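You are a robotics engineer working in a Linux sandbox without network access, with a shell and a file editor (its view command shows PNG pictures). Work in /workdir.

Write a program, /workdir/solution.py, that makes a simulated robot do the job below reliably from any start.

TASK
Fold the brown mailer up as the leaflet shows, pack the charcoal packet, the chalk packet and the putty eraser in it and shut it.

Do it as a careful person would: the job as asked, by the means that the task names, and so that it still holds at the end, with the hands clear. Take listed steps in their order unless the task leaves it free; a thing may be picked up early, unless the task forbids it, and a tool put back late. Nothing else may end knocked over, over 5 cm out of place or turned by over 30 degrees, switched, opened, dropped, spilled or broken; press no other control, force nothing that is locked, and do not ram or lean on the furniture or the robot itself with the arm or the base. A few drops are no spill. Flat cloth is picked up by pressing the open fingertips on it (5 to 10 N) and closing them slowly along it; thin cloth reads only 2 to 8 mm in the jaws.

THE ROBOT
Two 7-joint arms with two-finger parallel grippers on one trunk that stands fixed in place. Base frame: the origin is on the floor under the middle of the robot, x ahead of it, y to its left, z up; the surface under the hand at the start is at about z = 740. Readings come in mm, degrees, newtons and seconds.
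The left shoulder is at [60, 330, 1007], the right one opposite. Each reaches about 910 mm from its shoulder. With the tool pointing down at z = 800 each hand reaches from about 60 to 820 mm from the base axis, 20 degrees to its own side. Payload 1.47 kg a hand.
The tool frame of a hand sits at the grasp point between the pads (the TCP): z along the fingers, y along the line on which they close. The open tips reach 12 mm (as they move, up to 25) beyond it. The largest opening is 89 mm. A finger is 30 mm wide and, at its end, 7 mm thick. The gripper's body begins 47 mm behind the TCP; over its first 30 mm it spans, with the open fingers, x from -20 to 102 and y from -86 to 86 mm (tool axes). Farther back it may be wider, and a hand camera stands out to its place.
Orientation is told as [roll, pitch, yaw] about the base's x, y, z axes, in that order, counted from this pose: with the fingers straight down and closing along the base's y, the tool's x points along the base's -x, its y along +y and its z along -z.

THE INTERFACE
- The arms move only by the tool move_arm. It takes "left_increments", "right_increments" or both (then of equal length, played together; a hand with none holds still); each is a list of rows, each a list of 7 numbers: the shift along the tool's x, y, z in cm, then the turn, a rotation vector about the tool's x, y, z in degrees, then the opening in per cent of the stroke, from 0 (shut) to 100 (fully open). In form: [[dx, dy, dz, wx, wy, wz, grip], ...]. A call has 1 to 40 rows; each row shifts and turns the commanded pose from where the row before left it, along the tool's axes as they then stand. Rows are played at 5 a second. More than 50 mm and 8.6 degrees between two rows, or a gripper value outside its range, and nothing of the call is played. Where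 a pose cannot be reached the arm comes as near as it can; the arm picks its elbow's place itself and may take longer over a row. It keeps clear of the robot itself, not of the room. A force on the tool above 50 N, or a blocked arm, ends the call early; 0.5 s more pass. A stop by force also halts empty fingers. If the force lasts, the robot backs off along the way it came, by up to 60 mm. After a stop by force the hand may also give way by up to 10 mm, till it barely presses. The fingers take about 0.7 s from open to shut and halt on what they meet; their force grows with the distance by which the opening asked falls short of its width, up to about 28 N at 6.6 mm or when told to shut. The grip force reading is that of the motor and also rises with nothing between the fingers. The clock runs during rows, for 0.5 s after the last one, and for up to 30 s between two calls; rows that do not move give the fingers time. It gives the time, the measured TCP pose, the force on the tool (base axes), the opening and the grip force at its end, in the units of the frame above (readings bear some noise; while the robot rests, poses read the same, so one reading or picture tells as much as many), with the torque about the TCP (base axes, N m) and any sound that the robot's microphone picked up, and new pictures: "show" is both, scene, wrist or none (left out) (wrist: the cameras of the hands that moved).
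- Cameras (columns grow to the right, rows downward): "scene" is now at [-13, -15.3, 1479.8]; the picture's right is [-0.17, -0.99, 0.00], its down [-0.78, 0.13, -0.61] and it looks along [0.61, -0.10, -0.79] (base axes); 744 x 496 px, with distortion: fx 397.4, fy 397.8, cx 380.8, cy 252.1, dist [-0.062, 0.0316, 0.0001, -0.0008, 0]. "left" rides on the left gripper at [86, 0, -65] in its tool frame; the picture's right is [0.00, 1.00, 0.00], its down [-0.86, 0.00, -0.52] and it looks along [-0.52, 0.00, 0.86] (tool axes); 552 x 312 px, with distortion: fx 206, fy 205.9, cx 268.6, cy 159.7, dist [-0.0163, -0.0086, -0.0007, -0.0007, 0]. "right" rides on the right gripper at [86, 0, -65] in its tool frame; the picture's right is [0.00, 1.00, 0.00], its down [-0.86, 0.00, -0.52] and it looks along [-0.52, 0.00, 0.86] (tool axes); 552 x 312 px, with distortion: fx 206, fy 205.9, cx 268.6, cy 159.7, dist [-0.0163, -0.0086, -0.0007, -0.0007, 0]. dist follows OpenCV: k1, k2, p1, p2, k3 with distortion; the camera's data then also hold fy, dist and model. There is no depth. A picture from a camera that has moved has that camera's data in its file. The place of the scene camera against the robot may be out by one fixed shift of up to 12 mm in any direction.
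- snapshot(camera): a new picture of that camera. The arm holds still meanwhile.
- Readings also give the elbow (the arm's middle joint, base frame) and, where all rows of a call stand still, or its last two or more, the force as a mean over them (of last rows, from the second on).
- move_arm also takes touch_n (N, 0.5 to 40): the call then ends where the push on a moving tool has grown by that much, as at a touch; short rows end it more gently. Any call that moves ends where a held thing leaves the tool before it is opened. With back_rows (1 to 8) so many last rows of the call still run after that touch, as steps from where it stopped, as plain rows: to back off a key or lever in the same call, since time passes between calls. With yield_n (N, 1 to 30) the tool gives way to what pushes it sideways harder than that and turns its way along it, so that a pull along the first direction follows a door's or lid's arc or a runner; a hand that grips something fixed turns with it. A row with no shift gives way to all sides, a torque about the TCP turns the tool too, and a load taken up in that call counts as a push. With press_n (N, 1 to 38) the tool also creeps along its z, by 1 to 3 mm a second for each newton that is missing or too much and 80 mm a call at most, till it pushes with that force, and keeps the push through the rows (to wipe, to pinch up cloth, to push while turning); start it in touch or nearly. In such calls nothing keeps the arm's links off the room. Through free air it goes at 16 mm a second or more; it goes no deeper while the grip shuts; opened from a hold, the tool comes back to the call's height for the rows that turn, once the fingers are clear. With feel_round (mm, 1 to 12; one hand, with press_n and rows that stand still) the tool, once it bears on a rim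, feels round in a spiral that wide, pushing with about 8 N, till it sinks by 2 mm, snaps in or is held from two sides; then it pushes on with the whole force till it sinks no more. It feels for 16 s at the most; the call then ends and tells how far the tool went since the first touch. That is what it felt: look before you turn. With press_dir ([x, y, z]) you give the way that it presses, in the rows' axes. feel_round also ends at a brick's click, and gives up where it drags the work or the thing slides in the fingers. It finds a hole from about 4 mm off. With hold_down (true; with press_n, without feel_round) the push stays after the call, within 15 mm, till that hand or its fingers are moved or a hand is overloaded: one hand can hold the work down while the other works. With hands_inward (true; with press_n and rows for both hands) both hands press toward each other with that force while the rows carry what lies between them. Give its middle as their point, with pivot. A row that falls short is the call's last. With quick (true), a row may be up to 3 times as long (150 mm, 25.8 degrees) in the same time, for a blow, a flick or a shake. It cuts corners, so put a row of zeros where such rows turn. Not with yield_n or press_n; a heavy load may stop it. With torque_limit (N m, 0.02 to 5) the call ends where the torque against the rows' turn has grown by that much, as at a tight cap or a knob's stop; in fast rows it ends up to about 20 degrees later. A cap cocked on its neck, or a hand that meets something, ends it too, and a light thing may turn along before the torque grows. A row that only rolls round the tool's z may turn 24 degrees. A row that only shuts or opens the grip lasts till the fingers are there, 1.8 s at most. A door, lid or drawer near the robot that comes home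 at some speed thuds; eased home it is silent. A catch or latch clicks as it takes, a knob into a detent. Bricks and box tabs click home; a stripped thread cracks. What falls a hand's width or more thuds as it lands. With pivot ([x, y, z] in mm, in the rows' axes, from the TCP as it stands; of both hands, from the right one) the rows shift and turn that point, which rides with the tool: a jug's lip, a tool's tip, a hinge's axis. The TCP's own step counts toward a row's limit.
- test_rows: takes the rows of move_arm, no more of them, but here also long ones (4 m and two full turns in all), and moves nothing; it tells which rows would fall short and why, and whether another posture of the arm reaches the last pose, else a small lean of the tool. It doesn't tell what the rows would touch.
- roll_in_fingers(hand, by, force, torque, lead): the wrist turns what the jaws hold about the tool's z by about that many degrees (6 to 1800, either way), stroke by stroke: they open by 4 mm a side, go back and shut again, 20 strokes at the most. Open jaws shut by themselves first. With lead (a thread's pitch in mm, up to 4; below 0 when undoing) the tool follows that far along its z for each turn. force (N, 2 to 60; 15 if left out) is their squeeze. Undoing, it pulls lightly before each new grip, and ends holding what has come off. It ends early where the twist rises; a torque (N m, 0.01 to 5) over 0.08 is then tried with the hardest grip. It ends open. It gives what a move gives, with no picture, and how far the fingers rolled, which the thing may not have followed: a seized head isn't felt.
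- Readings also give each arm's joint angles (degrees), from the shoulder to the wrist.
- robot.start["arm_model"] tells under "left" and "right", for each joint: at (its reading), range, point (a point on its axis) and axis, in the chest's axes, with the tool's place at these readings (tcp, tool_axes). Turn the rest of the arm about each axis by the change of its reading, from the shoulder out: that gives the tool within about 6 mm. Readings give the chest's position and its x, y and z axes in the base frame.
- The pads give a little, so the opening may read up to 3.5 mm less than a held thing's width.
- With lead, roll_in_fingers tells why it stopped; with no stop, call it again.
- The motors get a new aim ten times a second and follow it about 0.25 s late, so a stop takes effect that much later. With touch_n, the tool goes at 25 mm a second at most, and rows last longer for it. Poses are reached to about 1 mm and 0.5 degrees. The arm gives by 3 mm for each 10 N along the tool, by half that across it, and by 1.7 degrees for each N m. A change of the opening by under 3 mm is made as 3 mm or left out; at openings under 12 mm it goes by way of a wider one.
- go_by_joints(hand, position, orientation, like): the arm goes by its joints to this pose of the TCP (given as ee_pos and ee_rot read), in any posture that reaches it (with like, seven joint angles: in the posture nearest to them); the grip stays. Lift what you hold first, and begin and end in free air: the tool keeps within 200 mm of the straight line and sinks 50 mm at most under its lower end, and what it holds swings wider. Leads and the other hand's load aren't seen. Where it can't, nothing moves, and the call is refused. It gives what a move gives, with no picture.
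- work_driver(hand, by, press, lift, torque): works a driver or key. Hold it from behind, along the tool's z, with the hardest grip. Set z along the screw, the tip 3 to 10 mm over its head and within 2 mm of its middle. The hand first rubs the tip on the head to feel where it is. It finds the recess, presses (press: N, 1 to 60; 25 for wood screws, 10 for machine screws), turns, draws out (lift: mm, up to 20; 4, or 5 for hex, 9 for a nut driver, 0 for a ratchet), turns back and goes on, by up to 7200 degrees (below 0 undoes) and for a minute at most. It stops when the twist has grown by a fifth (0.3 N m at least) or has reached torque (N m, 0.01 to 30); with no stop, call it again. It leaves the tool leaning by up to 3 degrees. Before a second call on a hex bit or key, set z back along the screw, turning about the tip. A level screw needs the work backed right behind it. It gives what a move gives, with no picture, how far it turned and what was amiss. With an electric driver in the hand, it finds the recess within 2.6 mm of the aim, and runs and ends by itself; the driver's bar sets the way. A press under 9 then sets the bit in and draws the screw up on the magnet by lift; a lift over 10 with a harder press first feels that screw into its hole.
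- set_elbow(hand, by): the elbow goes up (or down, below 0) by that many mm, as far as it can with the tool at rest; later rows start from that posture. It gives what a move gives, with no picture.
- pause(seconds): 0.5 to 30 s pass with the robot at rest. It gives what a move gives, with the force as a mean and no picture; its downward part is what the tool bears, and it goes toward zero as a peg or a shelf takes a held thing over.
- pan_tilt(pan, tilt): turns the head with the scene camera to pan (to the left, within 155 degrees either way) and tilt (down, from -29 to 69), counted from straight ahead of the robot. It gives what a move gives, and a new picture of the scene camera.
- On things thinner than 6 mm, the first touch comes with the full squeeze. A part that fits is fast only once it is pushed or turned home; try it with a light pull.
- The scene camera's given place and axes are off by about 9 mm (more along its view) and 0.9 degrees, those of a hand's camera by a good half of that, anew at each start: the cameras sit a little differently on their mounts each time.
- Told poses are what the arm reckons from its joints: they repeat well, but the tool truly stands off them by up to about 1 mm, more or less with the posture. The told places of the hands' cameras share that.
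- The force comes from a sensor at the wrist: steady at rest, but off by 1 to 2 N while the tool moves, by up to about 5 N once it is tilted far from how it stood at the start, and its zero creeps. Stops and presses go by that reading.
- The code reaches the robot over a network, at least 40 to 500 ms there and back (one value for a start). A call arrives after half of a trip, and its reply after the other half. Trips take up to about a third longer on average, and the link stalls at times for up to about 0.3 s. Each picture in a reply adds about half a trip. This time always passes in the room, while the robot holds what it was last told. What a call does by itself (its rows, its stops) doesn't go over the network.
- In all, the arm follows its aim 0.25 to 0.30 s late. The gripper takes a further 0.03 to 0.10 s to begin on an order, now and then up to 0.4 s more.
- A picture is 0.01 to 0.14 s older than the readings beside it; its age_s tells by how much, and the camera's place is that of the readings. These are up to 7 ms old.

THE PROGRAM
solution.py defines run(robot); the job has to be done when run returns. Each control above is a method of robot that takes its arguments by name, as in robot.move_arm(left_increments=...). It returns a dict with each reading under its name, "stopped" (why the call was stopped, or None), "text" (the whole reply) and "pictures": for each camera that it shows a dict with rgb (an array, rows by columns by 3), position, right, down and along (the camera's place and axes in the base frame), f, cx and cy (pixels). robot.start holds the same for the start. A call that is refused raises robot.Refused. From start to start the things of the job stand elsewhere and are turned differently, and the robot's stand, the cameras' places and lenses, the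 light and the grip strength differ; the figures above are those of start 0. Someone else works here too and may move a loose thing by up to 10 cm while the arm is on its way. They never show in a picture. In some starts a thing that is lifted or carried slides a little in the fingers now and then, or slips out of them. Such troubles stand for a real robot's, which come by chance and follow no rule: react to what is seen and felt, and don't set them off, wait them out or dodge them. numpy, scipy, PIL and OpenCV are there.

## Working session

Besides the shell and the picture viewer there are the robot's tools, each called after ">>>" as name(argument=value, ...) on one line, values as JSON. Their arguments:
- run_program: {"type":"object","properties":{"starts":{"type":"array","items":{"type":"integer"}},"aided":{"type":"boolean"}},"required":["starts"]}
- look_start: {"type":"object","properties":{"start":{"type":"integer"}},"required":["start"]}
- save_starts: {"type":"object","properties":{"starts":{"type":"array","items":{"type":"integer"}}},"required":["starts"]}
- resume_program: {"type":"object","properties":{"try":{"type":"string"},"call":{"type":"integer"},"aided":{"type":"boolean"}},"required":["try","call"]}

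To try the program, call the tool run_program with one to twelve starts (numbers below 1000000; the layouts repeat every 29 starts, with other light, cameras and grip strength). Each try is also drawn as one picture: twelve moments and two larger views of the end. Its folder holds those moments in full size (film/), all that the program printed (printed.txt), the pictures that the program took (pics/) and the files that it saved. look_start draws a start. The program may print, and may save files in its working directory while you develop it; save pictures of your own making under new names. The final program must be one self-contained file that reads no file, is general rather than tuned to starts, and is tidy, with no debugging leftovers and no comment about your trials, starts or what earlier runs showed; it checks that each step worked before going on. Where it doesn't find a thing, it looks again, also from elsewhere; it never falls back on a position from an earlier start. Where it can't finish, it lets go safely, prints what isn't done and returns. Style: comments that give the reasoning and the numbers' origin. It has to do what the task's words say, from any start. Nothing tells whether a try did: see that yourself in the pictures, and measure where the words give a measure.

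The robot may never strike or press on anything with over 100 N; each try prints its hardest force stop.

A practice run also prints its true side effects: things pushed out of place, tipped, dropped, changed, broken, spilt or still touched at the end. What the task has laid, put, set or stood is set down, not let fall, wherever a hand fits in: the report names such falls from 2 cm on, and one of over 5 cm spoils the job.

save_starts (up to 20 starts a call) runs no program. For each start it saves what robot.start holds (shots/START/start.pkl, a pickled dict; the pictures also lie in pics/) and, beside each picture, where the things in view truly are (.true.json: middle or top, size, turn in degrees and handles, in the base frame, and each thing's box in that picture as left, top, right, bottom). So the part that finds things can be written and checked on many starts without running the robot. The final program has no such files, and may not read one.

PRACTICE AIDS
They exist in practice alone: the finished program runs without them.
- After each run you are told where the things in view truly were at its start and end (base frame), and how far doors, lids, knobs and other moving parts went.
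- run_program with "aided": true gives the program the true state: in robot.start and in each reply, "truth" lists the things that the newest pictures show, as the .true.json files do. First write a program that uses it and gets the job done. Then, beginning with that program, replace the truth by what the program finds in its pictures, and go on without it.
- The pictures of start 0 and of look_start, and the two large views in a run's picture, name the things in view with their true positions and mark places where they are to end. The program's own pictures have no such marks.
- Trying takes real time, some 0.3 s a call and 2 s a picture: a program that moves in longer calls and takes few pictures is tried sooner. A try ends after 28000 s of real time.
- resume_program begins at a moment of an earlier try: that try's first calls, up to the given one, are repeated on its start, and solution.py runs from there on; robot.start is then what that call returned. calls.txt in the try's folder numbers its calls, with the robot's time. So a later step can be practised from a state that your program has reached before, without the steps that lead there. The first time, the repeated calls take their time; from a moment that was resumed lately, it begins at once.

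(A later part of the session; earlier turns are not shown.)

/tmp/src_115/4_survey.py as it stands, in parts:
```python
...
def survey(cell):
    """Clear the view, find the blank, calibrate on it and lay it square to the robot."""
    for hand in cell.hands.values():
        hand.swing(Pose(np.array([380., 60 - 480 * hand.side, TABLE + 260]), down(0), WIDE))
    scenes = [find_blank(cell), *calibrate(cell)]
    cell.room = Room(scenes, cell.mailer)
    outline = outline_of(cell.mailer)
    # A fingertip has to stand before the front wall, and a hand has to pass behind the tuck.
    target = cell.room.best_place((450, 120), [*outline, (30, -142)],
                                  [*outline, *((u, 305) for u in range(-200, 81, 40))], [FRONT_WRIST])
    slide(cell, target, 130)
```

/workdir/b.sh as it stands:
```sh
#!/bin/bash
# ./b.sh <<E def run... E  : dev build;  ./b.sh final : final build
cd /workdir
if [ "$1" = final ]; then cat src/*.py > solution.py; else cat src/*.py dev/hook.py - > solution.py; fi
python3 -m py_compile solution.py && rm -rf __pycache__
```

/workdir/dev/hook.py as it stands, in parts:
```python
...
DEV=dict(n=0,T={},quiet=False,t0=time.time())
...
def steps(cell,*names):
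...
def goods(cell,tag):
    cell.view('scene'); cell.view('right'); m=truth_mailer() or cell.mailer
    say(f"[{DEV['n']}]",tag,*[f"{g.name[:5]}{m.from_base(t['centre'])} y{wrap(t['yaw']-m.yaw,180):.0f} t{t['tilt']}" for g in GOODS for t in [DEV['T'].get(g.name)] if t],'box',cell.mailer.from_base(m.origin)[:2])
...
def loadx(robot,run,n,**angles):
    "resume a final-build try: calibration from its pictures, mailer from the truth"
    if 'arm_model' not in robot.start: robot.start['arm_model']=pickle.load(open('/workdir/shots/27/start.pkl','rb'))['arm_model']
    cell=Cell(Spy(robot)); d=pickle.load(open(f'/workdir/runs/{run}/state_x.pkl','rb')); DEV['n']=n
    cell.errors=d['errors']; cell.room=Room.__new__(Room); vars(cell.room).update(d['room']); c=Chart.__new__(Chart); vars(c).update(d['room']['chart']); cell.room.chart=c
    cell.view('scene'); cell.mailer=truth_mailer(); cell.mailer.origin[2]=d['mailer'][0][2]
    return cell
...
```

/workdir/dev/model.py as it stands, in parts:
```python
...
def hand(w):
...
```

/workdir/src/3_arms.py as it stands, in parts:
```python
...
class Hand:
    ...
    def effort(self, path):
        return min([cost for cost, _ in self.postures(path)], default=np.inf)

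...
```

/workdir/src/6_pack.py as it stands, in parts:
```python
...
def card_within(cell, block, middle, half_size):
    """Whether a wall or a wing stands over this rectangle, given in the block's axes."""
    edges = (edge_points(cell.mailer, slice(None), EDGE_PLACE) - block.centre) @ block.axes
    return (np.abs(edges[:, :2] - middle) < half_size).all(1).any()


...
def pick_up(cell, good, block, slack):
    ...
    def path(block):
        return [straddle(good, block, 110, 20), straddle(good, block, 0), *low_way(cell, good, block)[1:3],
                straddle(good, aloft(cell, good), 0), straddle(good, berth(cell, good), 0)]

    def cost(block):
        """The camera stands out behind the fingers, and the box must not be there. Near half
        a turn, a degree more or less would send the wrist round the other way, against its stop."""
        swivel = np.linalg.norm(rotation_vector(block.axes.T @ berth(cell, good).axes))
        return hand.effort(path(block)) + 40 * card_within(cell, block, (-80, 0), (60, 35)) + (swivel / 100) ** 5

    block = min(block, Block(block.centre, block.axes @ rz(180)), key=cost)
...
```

```bash
cd /workdir && cat src/7_shut.py; cat src/0_head.py; awk 'length>112 {print FILENAME": "FNR": "length}' src/*.py
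```

```text
# ------------------------------------------------------------------- shutting

# Where a hand holds a side wall clear of the wing above it: v, w and forward lean.
UNDER_WING = (-16, 56, 25)


def inspect(cell, name, angles):
    """Gauge a crease of the lid, which the scene camera sees only against the box
    itself. So the right hand looks across the box, from above its right end.
    A lid that stands ajar shows only from behind, where its edge hides some of the table."""
    hand = cell.hands[RIGHT]
    lookout = hand.pose((100, 100, 250) if name == 'lid' else (150, 0, 290), down(0), WIDE)
    hand.prepare(hand.shifted((40, 0, 0), lookout))
    hand.go(lookout, exact=False)  # near the end of its reach; a few mm short, it sees as much
    gauge(cell, name, angles, None if name == 'lid' else UPRIGHT_LID)
    hand.withdraw()
    return cell.mailer.angles[name]


def fold_tuck(cell):
    """Pinch the tuck from the side and roll the wrist with it about its crease."""
    hand, holder = cell.hands[LEFT], cell.hands[RIGHT]
    start = cell.mailer.angles.get('tuck', 0)

    def at(angle, opening=0., back=0.):
        lid = cell.mailer.angles['lid'] + 2 * (angle > start)  # it follows the tuck a little
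        angles = {**cell.mailer.angles, 'lid': lid, 'tuck': angle}
        axes = rx(angle + lid) @ ry(78) @ down(0)
        return hand.pose(on(angles, 'tuck', 56, 266, CARD / 2) - axes[:, 2] * back, axes, opening)

    pinch_side_wall(cell, holder, *UNDER_WING)
    hand.prepare(at(start, 40, 90), *map(at, np.linspace(start, 132, 4)))
    hand.go(at(start, 40, 90))
    hand.go(at(start, 40), step=15)
    if not 1 < hand.grip(0) < 6:
        raise Trouble('the fingers have missed the tuck')
    hand.go(*map(at, np.linspace(start, 132, 23)[1:]), step=8)
    cell.wait(20)
    hand.go(*map(at, range(126, 77, -6)), step=8)
    hand.grip(24)
    hand.withdraw((80, 0, 15))
    leave_wall(holder)
    if inspect(cell, 'tuck', (80, 60, 45, 30, 15, 0)) < 80:
        raise Trouble('the tuck does not stay folded')


def fold_wing(cell, side):
    """The shut fingers push the wing round from behind. It has to rest a little past
    square, to pass inside the side wall; the lid gives way under the push."""
    hand, holder = cell.hands[side], cell.hands[-side]

    def at(angle, along=40., off=1.):
        lid = cell.mailer.angles['lid'] + np.interp(angle, (0, 20, 90, 160), (0, 6, 0, -7))
        tip = on({**cell.mailer.angles, ('wing', 1): angle, 'lid': lid}, ('wing', 1), 82 + along, 160, -off)
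        azimuth = np.interp(angle, (0, 160), (12, -45))
        corner = (np.interp(angle, (20, 70), (0, 11)), -np.interp(angle, (90, 150), (5, 2)), 0)
        return hand.pose(tip, lean(azimuth, 50, azimuth + 180), 0, corner)

    def outside():
        return hand.shifted((0, 0, 40), at(0, 110, 26))

    pinch_side_wall(cell, holder, *UNDER_WING)
    hand.prepare(outside(), at(0), at(80), at(154))
    hand.go(outside(), at(0, 40, 21), step=20)
    hand.go(*map(at, range(0, 155, 7)), step=8)
    cell.wait(10)
    hand.go(*map(at, range(140, 79, -12)), at(80, off=70), step=12)
    hand.withdraw((60, 0, 60))
    leave_wall(holder)
    if inspect(cell, ('wing', side), (94, 74, 50, 25, 0)) < 94:
        raise Trouble(f'the {hand.name} wing does not stay folded')


def lower_lid(cell, hand):
    """One open hand rides on the lid and the tuck like a saddle. It keeps the tuck
    bent in while it brings the lid down, so that the tuck passes inside the front wall."""
    def saddle(lid, tuck, along):
        tilt = np.interp(lid, (0, 15, 30, 60), (0, 10, 18, 28))
        angles = {**cell.mailer.angles, 'lid': lid, 'tuck': tuck}
        front = on(angles, 'tuck', 0, 224 + along)
        rot, shift = panel_frames(angles)['lid']
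        across = rx(tilt)[:, 1]
        opening = (shift - front) @ rot[:, 2] / (across @ rot[:, 2])
        return hand.pose(front + across * opening / 2, rx(tilt) @ down(0), opening)

    def rear_finger(lid, opening, tilt, off=0.):
        tip = on({**cell.mailer.angles, 'lid': lid}, 'lid', 0, 199.5, -off)
        return hand.pose(tip, rx(tilt) @ down(0), opening, (0, -opening / 2, 0))

    def over(shift, opening):
        return hand.shifted(shift, saddle(start, 78, 46))._replace(opening=opening)

    start = cell.mailer.angles['lid']
    hand.prepare(over((120, 0, 110), 70), over((0, 0, 60), 70), saddle(52, 116, 42), rear_finger(88, 88, 12))
    hand.go(over((120, 0, 110), 70))
    look(cell)
    hand.go(over((0, 0, 110), 70), over((0, 0, 60), 70), over((0, 6, 12), 62), saddle(start, 90, 46), step=15)
    # With the lid at 52 degrees the tuck's tip passes the rim; at 116 it is well inside.
    hand.go(*(saddle(lid, 116, 48 - lid / 6.5) for lid in np.linspace(start, 52, 5)), saddle(60, 114, 34), step=4)
    hand.go(*(rear_finger(*place) for place in ((64, 75, 26), (72, 85, 20), (80, 88, 15), (88, 88, 12))), step=3)
    hand.go(rear_finger(88, 88, 12, 60), step=8)
    hand.withdraw((0, 0, 40))
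    cell.mailer.angles['tuck'] = 112  # inside the box, however far the lid is down


def shut_lid(cell):
    hand = cell.hands[LEFT]
    stages = (90, 80, 70, 60, 45, 30, 15, 0)

    def fingertip(w):
        return hand.pose((0, -33, w), rx(12) @ down(0))

    if cell.mailer.angles['lid'] < 60:
        lower_lid(cell, hand)
        if inspect(cell, 'lid', stages) < 60:
            raise Trouble('the tuck has not gone in')
    # The tuck holds the lid only over its last 5 degrees, so it is pressed a little below
    # the rim, which is at w = 76. Held there for a while, its crease loses some of its spring.
    hand.prepare(fingertip(160), fingertip(70))
    hand.go(fingertip(160))
    look(cell)
    hand.go(fingertip(160), fingertip(120), step=10)
    hand.go(fingertip(70), step=3, touch_n=8)
    cell.wait(20)
    pressed_to = hand.tip()[2]
    hand.withdraw((0, 0, 70))
    if inspect(cell, 'lid', stages) < 90 or pressed_to > 79:
        raise Trouble('the lid does not stay shut')


"""Fold the brown mailer up, pack the three goods in it and shut it.

Lengths are in mm, angles in degrees, forces in N.

Most places are given in the mailer's frame: the origin lies on the table under
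the middle of the base panel, u runs to the right, v toward the lid and w up.
Strokes are written for the right hand and the right half of the mailer, and
are mirrored (side = -1) for the left.
"""
import re
from collections import namedtuple
from contextlib import suppress
from functools import partial

import cv2
import numpy as np
from scipy.optimize import minimize
from scipy.spatial.transform import Rotation

RIGHT, LEFT = 1, -1
UP = np.array([0., 0., 1.])


class Trouble(Exception):
    """A step did not work out."""


# ------------------------------------------------------------------ rotations

def skew(a):
    return np.array([[0, -a[2], a[1]], [a[2], 0, -a[0]], [-a[1], a[0], 0]])


def turn(axis, degrees):
    k = skew(np.divide(axis, np.linalg.norm(axis)))
    a = np.radians(degrees)
    return np.eye(3) + np.sin(a) * k + (1 - np.cos(a)) * k @ k


def rx(degrees):
    return turn((1, 0, 0), degrees)


def ry(degrees):
    return turn((0, 1, 0), degrees)


def rz(degrees):
    return turn((0, 0, 1), degrees)


def rotation_vector(matrix):
    return Rotation.from_matrix(matrix).as_rotvec(degrees=True)


def wrap(degrees, period=360):
    return (degrees + period / 2) % period - period / 2


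# The tool's axes at roll = pitch = yaw = 0.
TOOL_DOWN = np.diag([-1., 1., -1.])


def down(camera):
    """The tool pointing down, with its camera toward this azimuth."""
    return rz(camera + 180) @ TOOL_DOWN


def lean(azimuth, degrees, camera):
    """As down(camera), with the gripper's body then tipped toward the azimuth."""
    return turn(rz(azimuth)[:, 1], degrees) @ down(camera)


src/5_fold.py: 98: 113
src/5_fold.py: 213: 113
src/6_pack.py: 266: 113
src/7_shut.py: 99: 114
src/7_shut.py: 100: 113
```

```bash
cd /workdir && python3 - <<'E'
import re
p='src/4_survey.py'; s=open(p).read()
s=s.replace('''    """Clear the view, find the blank, calibrate on it and lay it square to the robot."""
    for hand''','''    """Clear the view, find the blank, calibrate on it and lay it square to the robot."""
    cell.room = None
    for hand''')
open(p,'w').write(s)
p='src/6_pack.py'; s=open(p).read()
s=s.replace('''        return hand.effort(path(block)) + 40 * card_within(cell, block, (-80, 0), (60, 35)) + (swivel / 100) ** 5
''','''        camera_blocked = card_within(cell, block, (-80, 0), (60, 35))
        return hand.effort(path(block)) + 40 * camera_blocked + (swivel / 100) ** 5
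''')
open(p,'w').write(s)
E
ls runs/115_start4170 | head -20; sed -n 300,312p runs/115_start4170/calls.txt | cut -c1-150
./b.sh <<'E'
def run(robot):
    DEV['aided']=True; DEV['loud']=True
    cell=loadx(robot,'115_start4170',306)
    steps(cell,'chalk','eraser','charcoal')
    goods(cell,'end')
E
```

```text
calls.txt
film
film.png
pics
printed.txt
solution.py
state_x.pkl
300 642.5 s move_arm
301 644.2 s move_arm
302 645.7 s move_arm
303 648.9 s move_arm
304 650.6 s move_arm
305 652.7 s move_arm
306 661.8 s go_by_joints
307 662.2 s snapshot
308 662.7 s snapshot
309 663.2 s snapshot
310 664.0 s snapshot
311 666.5 s move_arm
312 671.0 s go_by_joints
```

>>> resume_program(try="115_start4170", call=306, aided=true)

```text
start 4170: the program ran to its end; ended at 688 s after 39 calls; force stops 0; side effects: none; picture: runs/123_start4170/film.png
truly, at the start (base frame, mm): brown mailer middle [370.0, 294.0, 741.0], turned -114.0 degrees; charcoal packet middle [389.0, -241.0, 757.0], turned -175.0 degrees; brown mailer inside top [374.0, 292.0, 743.0], turned -114.0 degrees; chalk packet middle [386.0, -155.0, 757.0], turned -178.0 degrees; putty eraser middle [383.0, -73.0, 757.0], turned 179.0 degrees; goods board middle [386.0, -159.0, 750.0], turned -178.0 degrees; brown mailer left back ear middle [495.0, 361.0, 741.0], turned to 0.0 degrees (shut 90.0, open 0.0); brown mailer left outer wall middle [423.0, 413.0, 741.0], turned to -0.0 degrees (shut 90.0, open 0.0); brown mailer back wall middle [450.0, 258.0, 741.0], turned to -0.0 degrees (shut 90.0, open 0.0); brown mailer left wall top middle [440.0, 449.0, 741.0], turned to 0.0 degrees (shut 90.0, open 0.0); brown mailer left lid wing middle [573.0, 322.0, 741.0], turned to 0.0 degrees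 (shut 90.0, open 0.0); brown mailer left inner wall middle [456.0, 484.0, 741.0], turned to 0.0 degrees (shut 90.0, open 0.0); brown mailer lid middle [529.0, 223.0, 741.0], turned to -0.0 degrees (shut 90.0, open 0.0); brown mailer left front ear middle [337.0, 432.0, 741.0], turned to -0.0 degrees (shut 90.0, open 0.0); brown mailer front wall middle [290.0, 330.0, 741.0], turned to -0.0 degrees (shut 90.0, open 0.0); brown mailer right lid wing middle [484.0, 124.0, 741.0], turned to 0.0 degrees (shut 90.0, open 0.0)
truly, at the end (base frame, mm): brown mailer middle [436.0, 234.0, 741.0], turned -88.0 degrees; charcoal packet middle [389.0, -241.0, 757.0], turned -175.0 degrees; brown mailer inside top [440.0, 234.0, 743.0], turned -88.0 degrees; chalk packet middle [386.0, -155.0, 757.0], turned -178.0 degrees; putty eraser middle [383.0, -73.0, 757.0], turned 179.0 degrees; brown mailer left lid wing middle [486.0, 345.0, 863.0], turned to 0.5 degrees (shut 90.0, open 0.0); brown mailer right lid wing middle [492.0, 127.0, 863.0], turned to 0.1 degrees (shut 90.0, open 0.0); brown mailer tuck flap middle [489.0, 236.0, 947.0], turned to -0.0 degrees (shut 90.0, open 0.0); brown mailer left wall top middle [433.0, 324.0, 814.0], turned to 91.7 degrees (shut 90.0, open 0.0); brown mailer right wall top middle [438.0, 144.0, 815.0], turned to 90.0 degrees (shut 90.0, open 0.0); brown mailer left outer wall middle [433.0, 328.0, 778.0], turned to 89.6 degrees (shut 90.0, open 0.0); brown mailer left inner wall middle [433.0, 321.0, 779.0], turned to 87.7 degrees (shut 90.0, open 0.0); brown mailer lid middle [489.0, 236.0, 864.0], turned to 0.4 degrees (shut 90.0, open 0.0); brown mailer right outer wall middle [438.0, 141.0, 778.0], turned to 89.6 degrees (shut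 90.0, open 0.0); brown mailer right inner wall middle [438.0, 148.0, 779.0], turned to 89.4 degrees (shut 90.0, open 0.0); goods board middle [386.0, -159.0, 750.0], turned -178.0 degrees
truly, parts that move: brown mailer left back ear turns from 90 (shut) to 0 (open) degrees: 0 at the start, -1 to 136.6 on the way, 89.5 at the end; brown mailer left outer wall turns from 90 (shut) to 0 (open) degrees: -0 at the start, -0 to 90.2 on the way, 89.6 at the end; brown mailer back wall turns from 90 (shut) to 0 (open) degrees: -0 at the start, -0 to 89.1 on the way, 89.1 at the end; brown mailer left wall top turns from 90 (shut) to 0 (open) degrees: 0 at the start, -0.1 to 99.3 on the way, 91.7 at the end; brown mailer left lid wing turns from 90 (shut) to 0 (open) degrees: 0 at the start, 0 to 0.6 on the way, 0.5 at the end; brown mailer left inner wall turns from 90 (shut) to 0 (open) degrees: 0 at the start, 0 to 109.1 on the way, 87.7 at the end; brown mailer lid turns from 90 (shut) to 0 (open) degrees: -0 at the start, -0.4 to 12.9 on the way, 0.4 at the end; brown mailer left front ear turns from 90 (shut) to 0 (open) degrees: -0 at the start, -0 to 138.3 on the way, 89.5 at the end
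[316] LOOK FAILED Ro90 Rt90 Ri89 Lo90 Lt92 Li88 d[ 0.1 -0.5] -0.5
[317] TROUBLE the mailer is not where or as it should be @ look:760 < look:1911 < look:1987 < pack_good:1678 r[257.3 -45.6 319.8]F[-0.  -0.2  0.1] l[263.  -28.2 320.2]F[-0.3 -0.  -0.5] Ro90 Rt90 Ri89 Lo90 Lt92 Li88 d[ 0.1 -0.5] -0.5
Trouble with packing the chalk packet: the mailer is not where or as it should be.
[328] LOOK FAILED Ro90 Rt90 Ri89 Lo90 Lt92 Li88 d[ 0.1 -0.5] -0.5
[329] TROUBLE the mailer is not where or as it should be @ look:760 < look:1911 < look:1987 < pack_good:1678 r[258.2 -48.9 319.9]F[ 0.2 -0.3 -0.3] l[260.8 -30.7 319.9]F[-0.2 -0.  -0.4] Ro90 Rt90 Ri89 Lo90 Lt92 Li88 d[ 0.1 -0.5] -0.5
Trouble with packing the chalk packet: the mailer is not where or as it should be.
[340] LOOK FAILED Ro90 Rt90 Ri89 Lo90 Lt92 Li88 d[ 0.1 -0.5] -0.5
[341] TROUBLE the mailer is not where or as it should be @ look:760 < look:1911 < look:1987 < pack_good:1678 r[258.2 -48.9 319.9]F[ 0.1 -0.1 -0.2] l[260.8 -30.6 319.8]F[-0.   0.2 -0.3] Ro90 Rt90 Ri89 Lo90 Lt92 Li88 d[ 0.1 -0.5] -0.5
Trouble with packing the chalk packet: the mailer is not where or as it should be.
GAVE UP chalk
[345] end chalk[387.9 -60.1  17. ] y-90 t0 putty[305.8 -60.9  17. ] y87 t0 charc[473.9 -59.4  17. ] y-87 t0 box [ 0.1 -0.5]
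```

```bash
cd /workdir && ./b.sh <<'E'
def run(robot):
    DEV['aided']=True; DEV['loud']=True
    cell=loadx(robot,'115_start4170',306)
    cell.mailer.angles.update({'front':90,'back':89,**{(n+' ear',s):90 for n in('front','back') for s in(1,-1)},('inner',1):92,('inner',-1):92})
    steps(cell,'chalk','eraser','charcoal')
    goods(cell,'end')
E
```

```text
(no output)
```

>>> resume_program(try="115_start4170", call=306, aided=true)

```text
start 4170: the program ran to its end; ended at 1679 s after 672 calls; force stops 0; side effects: none; picture: runs/124_start4170/film.png
truly, at the start (base frame, mm): brown mailer middle [370.0, 294.0, 741.0], turned -114.0 degrees; charcoal packet middle [389.0, -241.0, 757.0], turned -175.0 degrees; brown mailer inside top [374.0, 292.0, 743.0], turned -114.0 degrees; chalk packet middle [386.0, -155.0, 757.0], turned -178.0 degrees; putty eraser middle [383.0, -73.0, 757.0], turned 179.0 degrees; goods board middle [386.0, -159.0, 750.0], turned -178.0 degrees; brown mailer left back ear middle [495.0, 361.0, 741.0], turned to 0.0 degrees (shut 90.0, open 0.0); brown mailer left outer wall middle [423.0, 413.0, 741.0], turned to -0.0 degrees (shut 90.0, open 0.0); brown mailer back wall middle [450.0, 258.0, 741.0], turned to -0.0 degrees (shut 90.0, open 0.0); brown mailer left wall top middle [440.0, 449.0, 741.0], turned to 0.0 degrees (shut 90.0, open 0.0); brown mailer left lid wing middle [573.0, 322.0, 741.0], turned to 0.0 degrees (shut 90.0, open 0.0); brown mailer left inner wall middle [456.0, 484.0, 741.0], turned to 0.0 degrees (shut 90.0, open 0.0); brown mailer lid middle [529.0, 223.0, 741.0], turned to -0.0 degrees (shut 90.0, open 0.0); brown mailer left front ear middle [337.0, 432.0, 741.0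], turned to -0.0 degrees (shut 90.0, open 0.0); brown mailer front wall middle [290.0, 330.0, 741.0], turned to -0.0 degrees (shut 90.0, open 0.0); brown mailer right lid wing middle [484.0, 124.0, 741.0], turned to 0.0 degrees (shut 90.0, open 0.0)
truly, at the end (base frame, mm): brown mailer middle [436.0, 238.0, 741.0], turned -89.0 degrees; charcoal packet middle [434.0, 115.0, 795.0], turned -89.0 degrees; brown mailer inside top [440.0, 238.0, 743.0], turned -89.0 degrees; chalk packet middle [438.0, 238.0, 751.0], turned -178.0 degrees; putty eraser middle [424.0, 238.0, 767.0], turned -88.0 degrees; brown mailer left lid wing middle [485.0, 348.0, 863.0], turned to 0.5 degrees (shut 90.0, open 0.0); brown mailer right lid wing middle [490.0, 131.0, 863.0], turned to 0.1 degrees (shut 90.0, open 0.0); brown mailer tuck flap middle [488.0, 239.0, 947.0], turned to -0.0 degrees (shut 90.0, open 0.0); brown mailer left wall top middle [434.0, 328.0, 814.0], turned to 91.7 degrees (shut 90.0, open 0.0); brown mailer right wall top middle [437.0, 148.0, 815.0], turned to 89.2 degrees (shut 90.0, open 0.0); brown mailer left outer wall middle [433.0, 332.0, 778.0], turned to 89.6 degrees (shut 90.0, open 0.0); brown mailer left front ear middle [405.0, 328.0, 777.0], turned to 89.5 degrees (shut 90.0, open 0.0); brown mailer right outer wall middle [438.0, 145.0, 778.0], turned to 89.6 degrees (shut 90.0, open 0.0); brown mailer left inner wall middle [434.0, 325.0, 779.0], turned to 87.7 degrees (shut 90.0, open 0.0); brown mailer lid middle [488.0, 239.0, 864.0], turned to 0.4 degrees (shut 90.0, open 0.0); brown mailer right inner wall middle [437.0, 152.0, 779.0], turned to 90.3 degrees (shut 90.0, open 0.0)
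truly, parts that move: brown mailer left back ear turns from 90 (shut) to 0 (open) degrees: 0 at the start, 0 to 0 on the way, 0 at the end; brown mailer left outer wall turns from 90 (shut) to 0 (open) degrees: -0 at the start, -0 to 89.6 on the way, 89.6 at the end; brown mailer back wall turns from 90 (shut) to 0 (open) degrees: -0 at the start, -0 to 89.4 on the way, 89.4 at the end; brown mailer left wall top turns from 90 (shut) to 0 (open) degrees: 0 at the start, 0 to 91.7 on the way, 91.7 at the end; brown mailer left lid wing turns from 90 (shut) to 0 (open) degrees: 0 at the start, 0 to 0.5 on the way, 0.5 at the end; brown mailer left inner wall turns from 90 (shut) to 0 (open) degrees: 0 at the start, 0 to 87.7 on the way, 87.7 at the end; brown mailer lid turns from 90 (shut) to 0 (open) degrees: -0 at the start, -0 to 0.4 on the way, 0.4 at the end; brown mailer left front ear turns from 90 (shut) to 0 (open) degrees: -0 at the start, -0 to 89.5 on the way, 89.5 at the end
9 Lo90 Lt92 Li88 Lfe90 d[-0.2  2.4] -0.0
[872] fit charc (0, 1, 5) err[ 27.5   9.2 -38. ] -32.2 pitch0.0/47 [115.6  25.1  17. ]
[877] fit charc (0, 1, 2, 5) err[ -3.5 -19.5  -2.4] -12.9 pitch0.0/47 [143.5  -6.7  52.6]
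drag from [143.5  -6.7  52.6] to (215, -20)
[889] dragged tip[259.7 -47.1 319.5] F[ 0.3 -0.6 -0.4] chalk[-0.3  2.3 11. ] y-90 t0 putty[  0.4 -11.7  27. ] y0 t0 charc[124.6  -5.   55. ] y-1 t47 box [-0.5  2.4]
[892] look n426 s0.28  | Ro90 Rt89 Lo90 Lt92 Li88 Lfe90 d[-0.4  2.1] -0.1
[897] fit charc (0, 1, 2, 5) err[ -1.5 -23.6  -6.6] -6.2 pitch0.0/47 [147.8  -5.3  48.4]
drag from [147.8  -5.3  48.4] to (215, -20)
[909] dragged tip[260.5 -48.8 319.5] F[ 0.3 -0.4 -0.5] chalk[ 0.1  2.3 11. ] y-90 t0 putty[  0.7 -11.7  27. ] y0 t0 charc[123.9  -5.   55. ] y-1 t47 box [-0.7  2.1]
[912] look n407 s0.29  | Ro90 Rt89 Lo90 Lt92 Li88 Lfe90 d[-0.6  2.2] -0.0
[914] fit charc (0, 1, 5) err[ 28.2   9.9 -38. ] -33.3 pitch0.0/47 [114.2  25.6  17. ]
[919] fit charc (0, 1, 2, 5) err[ -1.8 -22.4  -7.1] -9.8 pitch0.0/47 [145.6  -5.3  47.9]
drag from [145.6  -5.3  47.9] to (215, -20)
[931] dragged tip[260.7 -48.  319.7] F[ 0.3 -0.8  0. ] chalk[ 0.1  2.3 11. ] y-90 t0 putty[  0.7 -11.7  27. ] y0 t0 charc[123.9  -5.   55. ] y-1 t47 box [-0.6  2.2]
[934] look n420 s0.30  | Ro90 Rt89 Lo90 Lt92 Li88 Lfe90 d[-0.3  2.2] -0.1
[936] fit charc (0, 1, 5) err[ 28.1   9.6 -38. ] -33.0 pitch0.0/47 [114.8  25.4  17. ]
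[941] fit charc (0, 1, 2, 5) err[ -2.4 -18.3  -3.4] -12.8 pitch0.0/47 [141.8  -5.9  51.6]
drag from [141.8  -5.9  51.6] to (215, -20)
[953] dragged tip[258.6 -46.8 319.4] F[-0.  -0.8 -0.5] chalk[ 0.1  2.3 11. ] y-90 t0 putty[ -0.3 -11.7  27. ] y0 t0 charc[122.9  -5.   55. ] y-1 t48 box [-0.3  2.2]
[956] look n417 s0.28  | Ro90 Rt89 Ri90 Lo90 Lt92 Li88 Lfe90 d[-0.2  2.1] -0.0
[961] fit charc (0, 1, 2, 5) err[ -4.2 -23.8  -3.6] -13.3 pitch0.0/48 [146.4  -7.7  51.4]
drag from [146.4  -7.7  51.4] to (215, -20)
[973] dragged tip[259.2 -47.2 319.8] F[ 0.2 -0.8  0. ] chalk[ 0.1  2.3 11. ] y-90 t0 putty[ -0.3 -11.7  27. ] y0 t0 charc[122.9  -5.   55. ] y-1 t48 box [-0.2  2.1]
[974] TROUBLE it is not in its place in the box @ pack_good:1696 r[259.2 -47.2 319.8]F[ 0.2 -0.8  0. ] l[261.2 -34.5 320.4]F[-0.2 -0.2 -0.4] Ro90 Rt89 Lo90 Lt92 Li88 Lfe90 d[-0.2  2.1] -0.0
Trouble with packing the charcoal packet: it is not in its place in the box.
GAVE UP charcoal
[978] end chalk[ 0.1  2.3 11. ] y-90 t0 putty[ -0.3 -11.7  27. ] y0 t0 charc[122.9  -5.   55. ] y-1 t48 box [-0.2  2.1]
```

```bash
cd /workdir && head -c 9000 runs/124_start4170/log.txt | cut -c1-230
```

```text
[310] look n556 s0.31  | Ro90 Rt90 Ri89 Lo90 Lt92 Li88 d[-0.3  2.1] -0.5
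[312] fit chalk (0, 1, 5) err[-0.3  2.   0. ] 0.8 pitch0.0/0 [385.  -61.4  17. ]
[318] fit chalk (0, 1, 2, 5) err[-1.2 -0.6  3.6] -0.0 pitch0.0/0 [387.6 -62.4  20.6]
[321] fit chalk (0, 1, 2, 5) err[-0.6 -0.3  0.6] 0.3 pitch0.0/0 [387.3 -61.7  17.6]
[324] fit chalk (0, 1, 2, 5) err[-0.6 -0.3  1.1] -0.3 pitch0.0/0 [387.3 -61.8  18.1]
[329] grip r 47 -> 50.1 18N
[333] look n425 s0.28  | B89 F89 Ro90 Rt90 Ri89 Lt92 d[-0.3  1.2] -0.3
[336] fit chalk (0, 1, 2, 4) err[-0.7 -0.1  0.9] -0.2 pitch0.8/0 [  0.9  -5.1 104.9]
[342] fit chalk (0, 1, 5) err[ 0.4 -0.5  0. ] -0.2 pitch0.0/0 [-0.5  4.  11. ]
== chalk done at call 344 t=714s real=74s
[347] look n556 s0.32  | Ro90 Rt90 Ri89 Lo90 Lt92 Li88 d[-0.3  2.3] -0.2
[349] fit putty (0, 1, 5) err[0.3 0.4 0. ] 2.2 pitch0.0/0 [304.6 -61.3  17. ]
[349] STRAIN r 66 cost < pick_up < carry_in < pack_good
[355] fit putty (0, 1, 2, 5) err[-0.4 -1.4 -1.5] -0.9 pitch0.0/0 [306.4 -62.   15.5]
[358] fit putty (0, 1, 2, 5) err[ 0.1 -2.3 -2.1] -0.4 pitch0.0/0 [307.2 -61.6  14.9]
[361] fit putty (0, 1, 2, 5) err[ 0.4 -3.8 -3.4] -0.7 pitch0.0/0 [308.8 -61.3  13.6]
[366] grip r 49 -> 51.6 8N
[370] look n426 s0.29  | B89 F89 Ro90 Rt90 Ri89 Lt92 d[-0.3  1.3] 0.2
[373] fit putty (0, 1, 2, 4) err[ 1.2  0.2 -1.5] -0.3 pitch-0.6/0 [  0.1 -19.2 101.5]
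[379] fit putty (0, 1, 5) err[ 0.4 -0.3  0. ] 1.0 pitch0.0/0 [  0. -10.  27.]
== eraser done at call 381 t=765s real=146s
[384] look n561 s0.31  | Ro90 Rt90 Ri89 Lo90 Lt92 Li88 d[-0.2  2.4] -0.2
[386] fit charc (0, 1, 5) err[2.3 0.3 0. ] 0.7 pitch0.0/0 [473.  -58.9  17. ]
[392] fit charc (0, 1, 2, 5) err[0.2 0.1 5.1] 0.4 pitch0.0/0 [473.1 -61.   22.1]
[395] fit charc (0, 1, 2, 5) err[-0.   0.1  3.9] 0.3 pitch0.0/0 [473.1 -61.3  20.9]
[398] fit charc (0, 1, 2, 5) err[-1.4 -0.4  1.9] 0.4 pitch0.0/0 [473.5 -62.7  18.9]
[403] grip r 39 -> 41.6 8N
[407] look n377 s0.31  | B89 F89 Ro90 Rt90 Ri89 Lt92 d[-0.1  1.6] 0.1
   >408 move stopped in row 13 (right hand): the held thing left the tool; the commanded pose is now the measured one
The charcoal packet: it has slipped out of the fingers. Trying again.
[414] look n362 s0.32  | Ro90 Rt90 Ri89 Lo90 Lt92 Li88 d[0.3 1.9] 0.1
[416] fit charc (0, 1, 5) err[ 26.9   9.5 -37. ] -32.1 pitch0.0/46 [117.9  25.2  17. ]
[422] fit charc (0, 1, 2, 5) err[ -1.3 -19.5  -7.3] -11.0 pitch0.0/46 [146.1  -3.9  46.7]
[425] grip r 0 -> 0.0 23N
[438] look n433 s0.32  | Ro90 Rt90 Lo90 Lt92 Li88 Lfe90 d[-0.2  2. ] -0.1
[443] fit charc (0, 1, 2, 5) err[ -2.5 -15.7  -6.4] -13.3 pitch0.0/46 [142.   -5.3  47.6]
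[458] look n418 s0.30  | Ro90 Rt90 Lo90 Lt92 Li88 Lfe89 d[-0.5  2.1] -0.1
[460] fit charc (0, 1, 5) err[ 27.4   9.  -37. ] -32.7 pitch0.0/46 [117.9  24.4  17. ]
[465] fit charc (0, 1, 2, 5) err[ -4.2 -21.   -4.7] -17.0 pitch0.0/46 [146.8  -8.2  49.3]
[480] look n428 s0.28  | Ro90 Rt90 Lo90 Lt92 Li88 Lfe89 d[-0.3  2.1] -0.1
[482] fit charc (0, 1, 5) err[ 26.9   9.2 -37. ] -33.1 pitch0.0/46 [118.   23.9  17. ]
[487] fit charc (0, 1, 2, 5) err[ -0.8 -21.9   0.3] -3.5 pitch0.0/46 [148.1  -4.7  54.3]
[502] look n427 s0.28  | Ro90 Rt90 Lo90 Lt92 Li88 Lfe89 d[-0.2  2.1] -0.1
[507] fit charc (0, 1, 2, 5) err[ -1.1 -18.   -4.1] -10.0 pitch0.0/46 [143.6  -5.   49.9]
[522] look n420 s0.28  | Ro90 Rt90 Lo90 Lt92 Li88 Lfe89 d[-0.4  2. ] -0.1
[524] fit charc (0, 1, 5) err[ 27.3   9.1 -37. ] -33.0 pitch0.0/46 [117.3  24.3  17. ]
[529] fit charc (0, 1, 2, 5) err[ -1.7 -23.6  -5.6] -6.9 pitch0.0/46 [149.   -5.8  48.4]
[544] look n432 s0.28  | Ro90 Rt90 Lo90 Lt92 Li88 Lfe89 d[-0.2  2. ] -0.1
[546] fit charc (0, 1, 5) err[ 27.    8.8 -37. ] -32.9 pitch0.0/46 [117.9  24.1  17. ]
[551] fit charc (0, 1, 2, 5) err[ -1.3 -20.9  -4.2] -10.3 pitch0.0/46 [146.6  -5.3  49.8]
[566] look n420 s0.27  | Ro90 Rt90 Lo90 Lt92 Li88 Lfe89 d[-0.3  1.9] -0.4
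[571] fit charc (0, 1, 2, 5) err[ -1.1 -16.6  -6.9] -13.4 pitch0.0/46 [141.4  -4.6  47.1]
[584] TROUBLE it is not in its place in the box @ pack_good:1696 r[258.5 -49.  320.3]F[-0.1 -0.5 -0.2] l[262.4 -31.2 318.1]F[-0.1 -0.1 -0.2] Ro90 Rt90 Lo90 Lt92 Li88 Lfe89 d[-0.3  1.9] -0.4
Trouble with packing the charcoal packet: it is not in its place in the box.
[589] look n421 s0.29  | Ro90 Rt90 Lo90 Lt92 Li88 Lfe89 d[-0.2  1.9] -0.3
[591] fit charc (0, 1, 5) err[ 27.3   9.8 -37. ] -32.9 pitch0.0/46 [116.1  24.8  17. ]
[596] fit charc (0, 1, 2, 5) err[ -4.7 -18.8  -1.3] -19.9 pitch0.0/46 [143.7  -8.2  52.7]
[611] look n410 s0.29  | Ro90 Rt90 Lo90 Lt92 Li88 Lfe89 d[-0.4  2.1] -0.3
[613] fit charc (0, 1, 5) err[ 27.4  10.  -37. ] -33.1 pitch0.0/46 [116.1  25.1  17. ]
[618] fit charc (0, 1, 2, 5) err[ -2.6 -23.2  -2.9] -7.0 pitch0.0/46 [148.2  -5.9  51.1]
[633] look n423 s0.27  | Ro90 Rt90 Lo90 Lt92 Li88 Lfe89 d[-0.3  1.8] -0.4
[638] fit charc (0, 1, 2, 5) err[ -1.5 -22.4  -4.2] -10.5 pitch0.0/47 [146.9  -5.2  49.8]
[653] look n426 s0.30  | Ro90 Rt90 Ri90 Lo90 Lt92 Li88 Lfe89 d[-0.4  2. ] -0.2
[655] fit charc (0, 1, 5) err[ 27.7   9.6 -38. ] -32.9 pitch0.0/47 [115.8  25.5  17. ]
[660] fit charc (0, 1, 2, 5) err[ -2.8 -19.6  -8.4] -12.6 pitch0.0/47 [144.   -5.9  46.6]
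[675] look n404 s0.27  | Ro90 Rt90 Lo90 Lt92 Li88 Lfe89 d[-0.2  1.9] -0.2
[677] fit charc (0, 1, 5) err[ 27.    9.4 -38. ] -32.1 pitch0.0/47 [116.2  24.6  17. ]
[682] fit charc (0, 1, 2, 5) err[ -2.9 -19.   -5.7] -9.4 pitch0.0/47 [143.7  -6.1  49.3]
[697] look n410 s0.31  | Ro90 Rt90 Lo90 Lt92 Li88 Lfe89 d[-0.3  1.8] -0.2
[702] fit charc (0, 1, 2, 5) err[ -2.5 -21.   -4.5] -9.5 pitch0.0/47 [144.9  -5.8  50.5]
[717] look n411 s0.28  | Ro90 Rt90 Lo90 Lt92 Li88 Lfe89 d[-0.4  2.1] -0.2
[719] fit charc (0, 1, 5) err[ 27.5   9.1 -38. ] -32.8 pitch0.0/47 [116.   25.6  17. ]
[724] fit charc (0, 1, 2, 5) err[ -3.2 -21.6  -5.5] -9.5 pitch0.0/47 [145.7  -6.   49.5]
[739] look n423 s0.29  | Ro90 Rt90 Lo90 Lt92 Li88 Lfe90 d[-0.4  2.1] -0.2
[741] fit charc (0, 1, 5) err[ 27.6   9.9 -38. ] -33.0 pitch0.0/47 [115.5  25.5  17. ]
[746] fit charc (0, 1, 2, 5) err[ -1.5 -19.   -6.2] -9.5 pitch0.0/47 [143.4  -4.4  48.8]
[761] look n432 s0.27  | Ro90 Rt90 Lo90 Lt92 Li88 Lfe90 d[-0.2  2. ] -0.2
[766] fit charc (0, 1, 2, 5) err[ -2.9 -20.9  -4.4] -9.6 pitch0.0/47 [145.6  -5.8  50.6]
[779] TROUBLE it is not in its place in the box @ pack_good:1696 r[258.7 -47.3 319.9]F[-0.3 -0.4  0.3] l[261.2 -31.8 320.7]F[-0.4 -0.2 -0.1] Ro90 Rt90 Lo90 Lt92 Li88 Lfe90 d[-0.2  2. ] -0.2
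Trouble with packing the charcoal packet: it is not in its place in the box.
[784] look n423 s0.28  | Ro90 Rt90 Lo90 Lt92 Li88 Lfe90 d[-0.   2.2] -0.1
[786] fit charc (0, 1, 5) err[ 26.6   9.4 -38. ] -32.1 pitch0.0/47 [116.3  24.8  17. ]
[791] fit charc (0, 1, 2, 5) err[ -3.3 -20.5  -9.6] -16.0 pitch0.0/47 [145.3  -6.   45.4]
[806] look n425 s0.30  | Ro90 Rt90 Lo90 Lt92 Li88 Lfe90 d[-0.1  2.2] -0.2
[808] fit charc (0, 1, 5) err[ 26.6   9.5 -38. ] -32.2 pitch0.0/47 [116.1  24.7  17. ]
[813] fit charc (0, 1, 2, 5) err[ -1.6 -19.7  -7.7] -9.5 pitch0.0/47 [144.5  -4.3  47.3]
[828] look n420 s0.27  | Ro90 Rt89 Lo90 Lt92 Li88 Lfe90 d[0.  2.1] -0.1
[833] fit charc (0, 1, 2, 5) err[ -1.8 -19.7  -7.6] -9.4 pitch0.0/47 [144.6  -4.5  47.4]
[848] look n428 s0.30  | Ro90 Rt89 Lo90 Lt92 Li88 Lfe90 d[-0.1  2.1] -0.1
[850] fit charc (0, 1, 5) err[ 27.4   9.3 -38. ] -32.2 pitch0.0/47 [115.6  24.5  17. ]
[855] fit charc (0, 1, 2, 5) err[ -1.1 -21.8  -5.7] -9.6 pitch0.0/47 [146.   -4.9  49.3]
[870] look n429 s0.28  | Ro90 Rt89 Lo90 Lt92 Li88 Lfe90 d[-0.2  2.4] -0.0
[872] fit charc (0, 1, 5) err[ 27.5   9.2 -38. ] -32.2 pitch0.0/47 [115.6  25.1  17. ]
[877] fit charc (0, 1, 2, 5) err[ -3.5 -19.5  -2.4] -12.9 pitch0.0/47 [143.5  -6.7  52.6]
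[892] look n426 s0.28  | Ro90 Rt89 Lo90 Lt92 Li88 Lfe90 d[-0.4  2.1] -0.1
[897] fit charc (0, 1, 2, 5) err[ -1.5 -23.6  -6.6] -6.2 pitch0.0/47 [147.8  -5.3  48.4]
[912] look n407 s0.29  | Ro90 Rt89 Lo90 Lt92 Li88 Lfe90 d[-0.6  2.2] -0.0
[914] fit charc (0, 1, 5) err[ 28.2   9.9 -38. ] -33.3 pitch0.0/47 [114.2  25.6  17. ]
[919] fit charc (0, 1, 2, 5) err[ -1.8 -22.4  -7.1] -9.8 pitch0.0/47 [145.6  -5.3  47.9]
[934] look n420 s0.30  | Ro90 Rt89 Lo90 Lt92 Li88 Lfe90 d[-0.3  2.2] -0.1
[936] fit charc (0, 1, 5) err[ 28.1   9.6 -38. ] -33.0 pitch0.0/47 [114.8  25.4  17. ]
[941] fit charc (0, 1, 2, 5) err[ -2.4 -18.3  -3.4] -12.8 pitch0.0/47 [141.8  -5.9  51.6]
[956] look n417 s0.28  | Ro90 Rt89 Ri90 Lo90 Lt92 Li88 Lfe90 d[-0.2  2.1] -0.0
[961] fit charc (0, 1, 2, 5) err[ -4.2 -23.8  -3.6] -13.3 pitch0.0/48 [146.4  -7.7  51.4]
[974] TROUBLE it is not in its place in the box @ pack_good:1696 r[259.2 -47.2 319.8]F[ 0.2 -0.8  0. ] l[261.2 -34.5 320.4]F[-0.2 -0.2 -0.4] Ro90 Rt89 Lo90 Lt92 Li88 Lfe90 d[-0.2  2.1] -0.0
Trouble with packing the charcoal packet: it is not in its place in the box.
```

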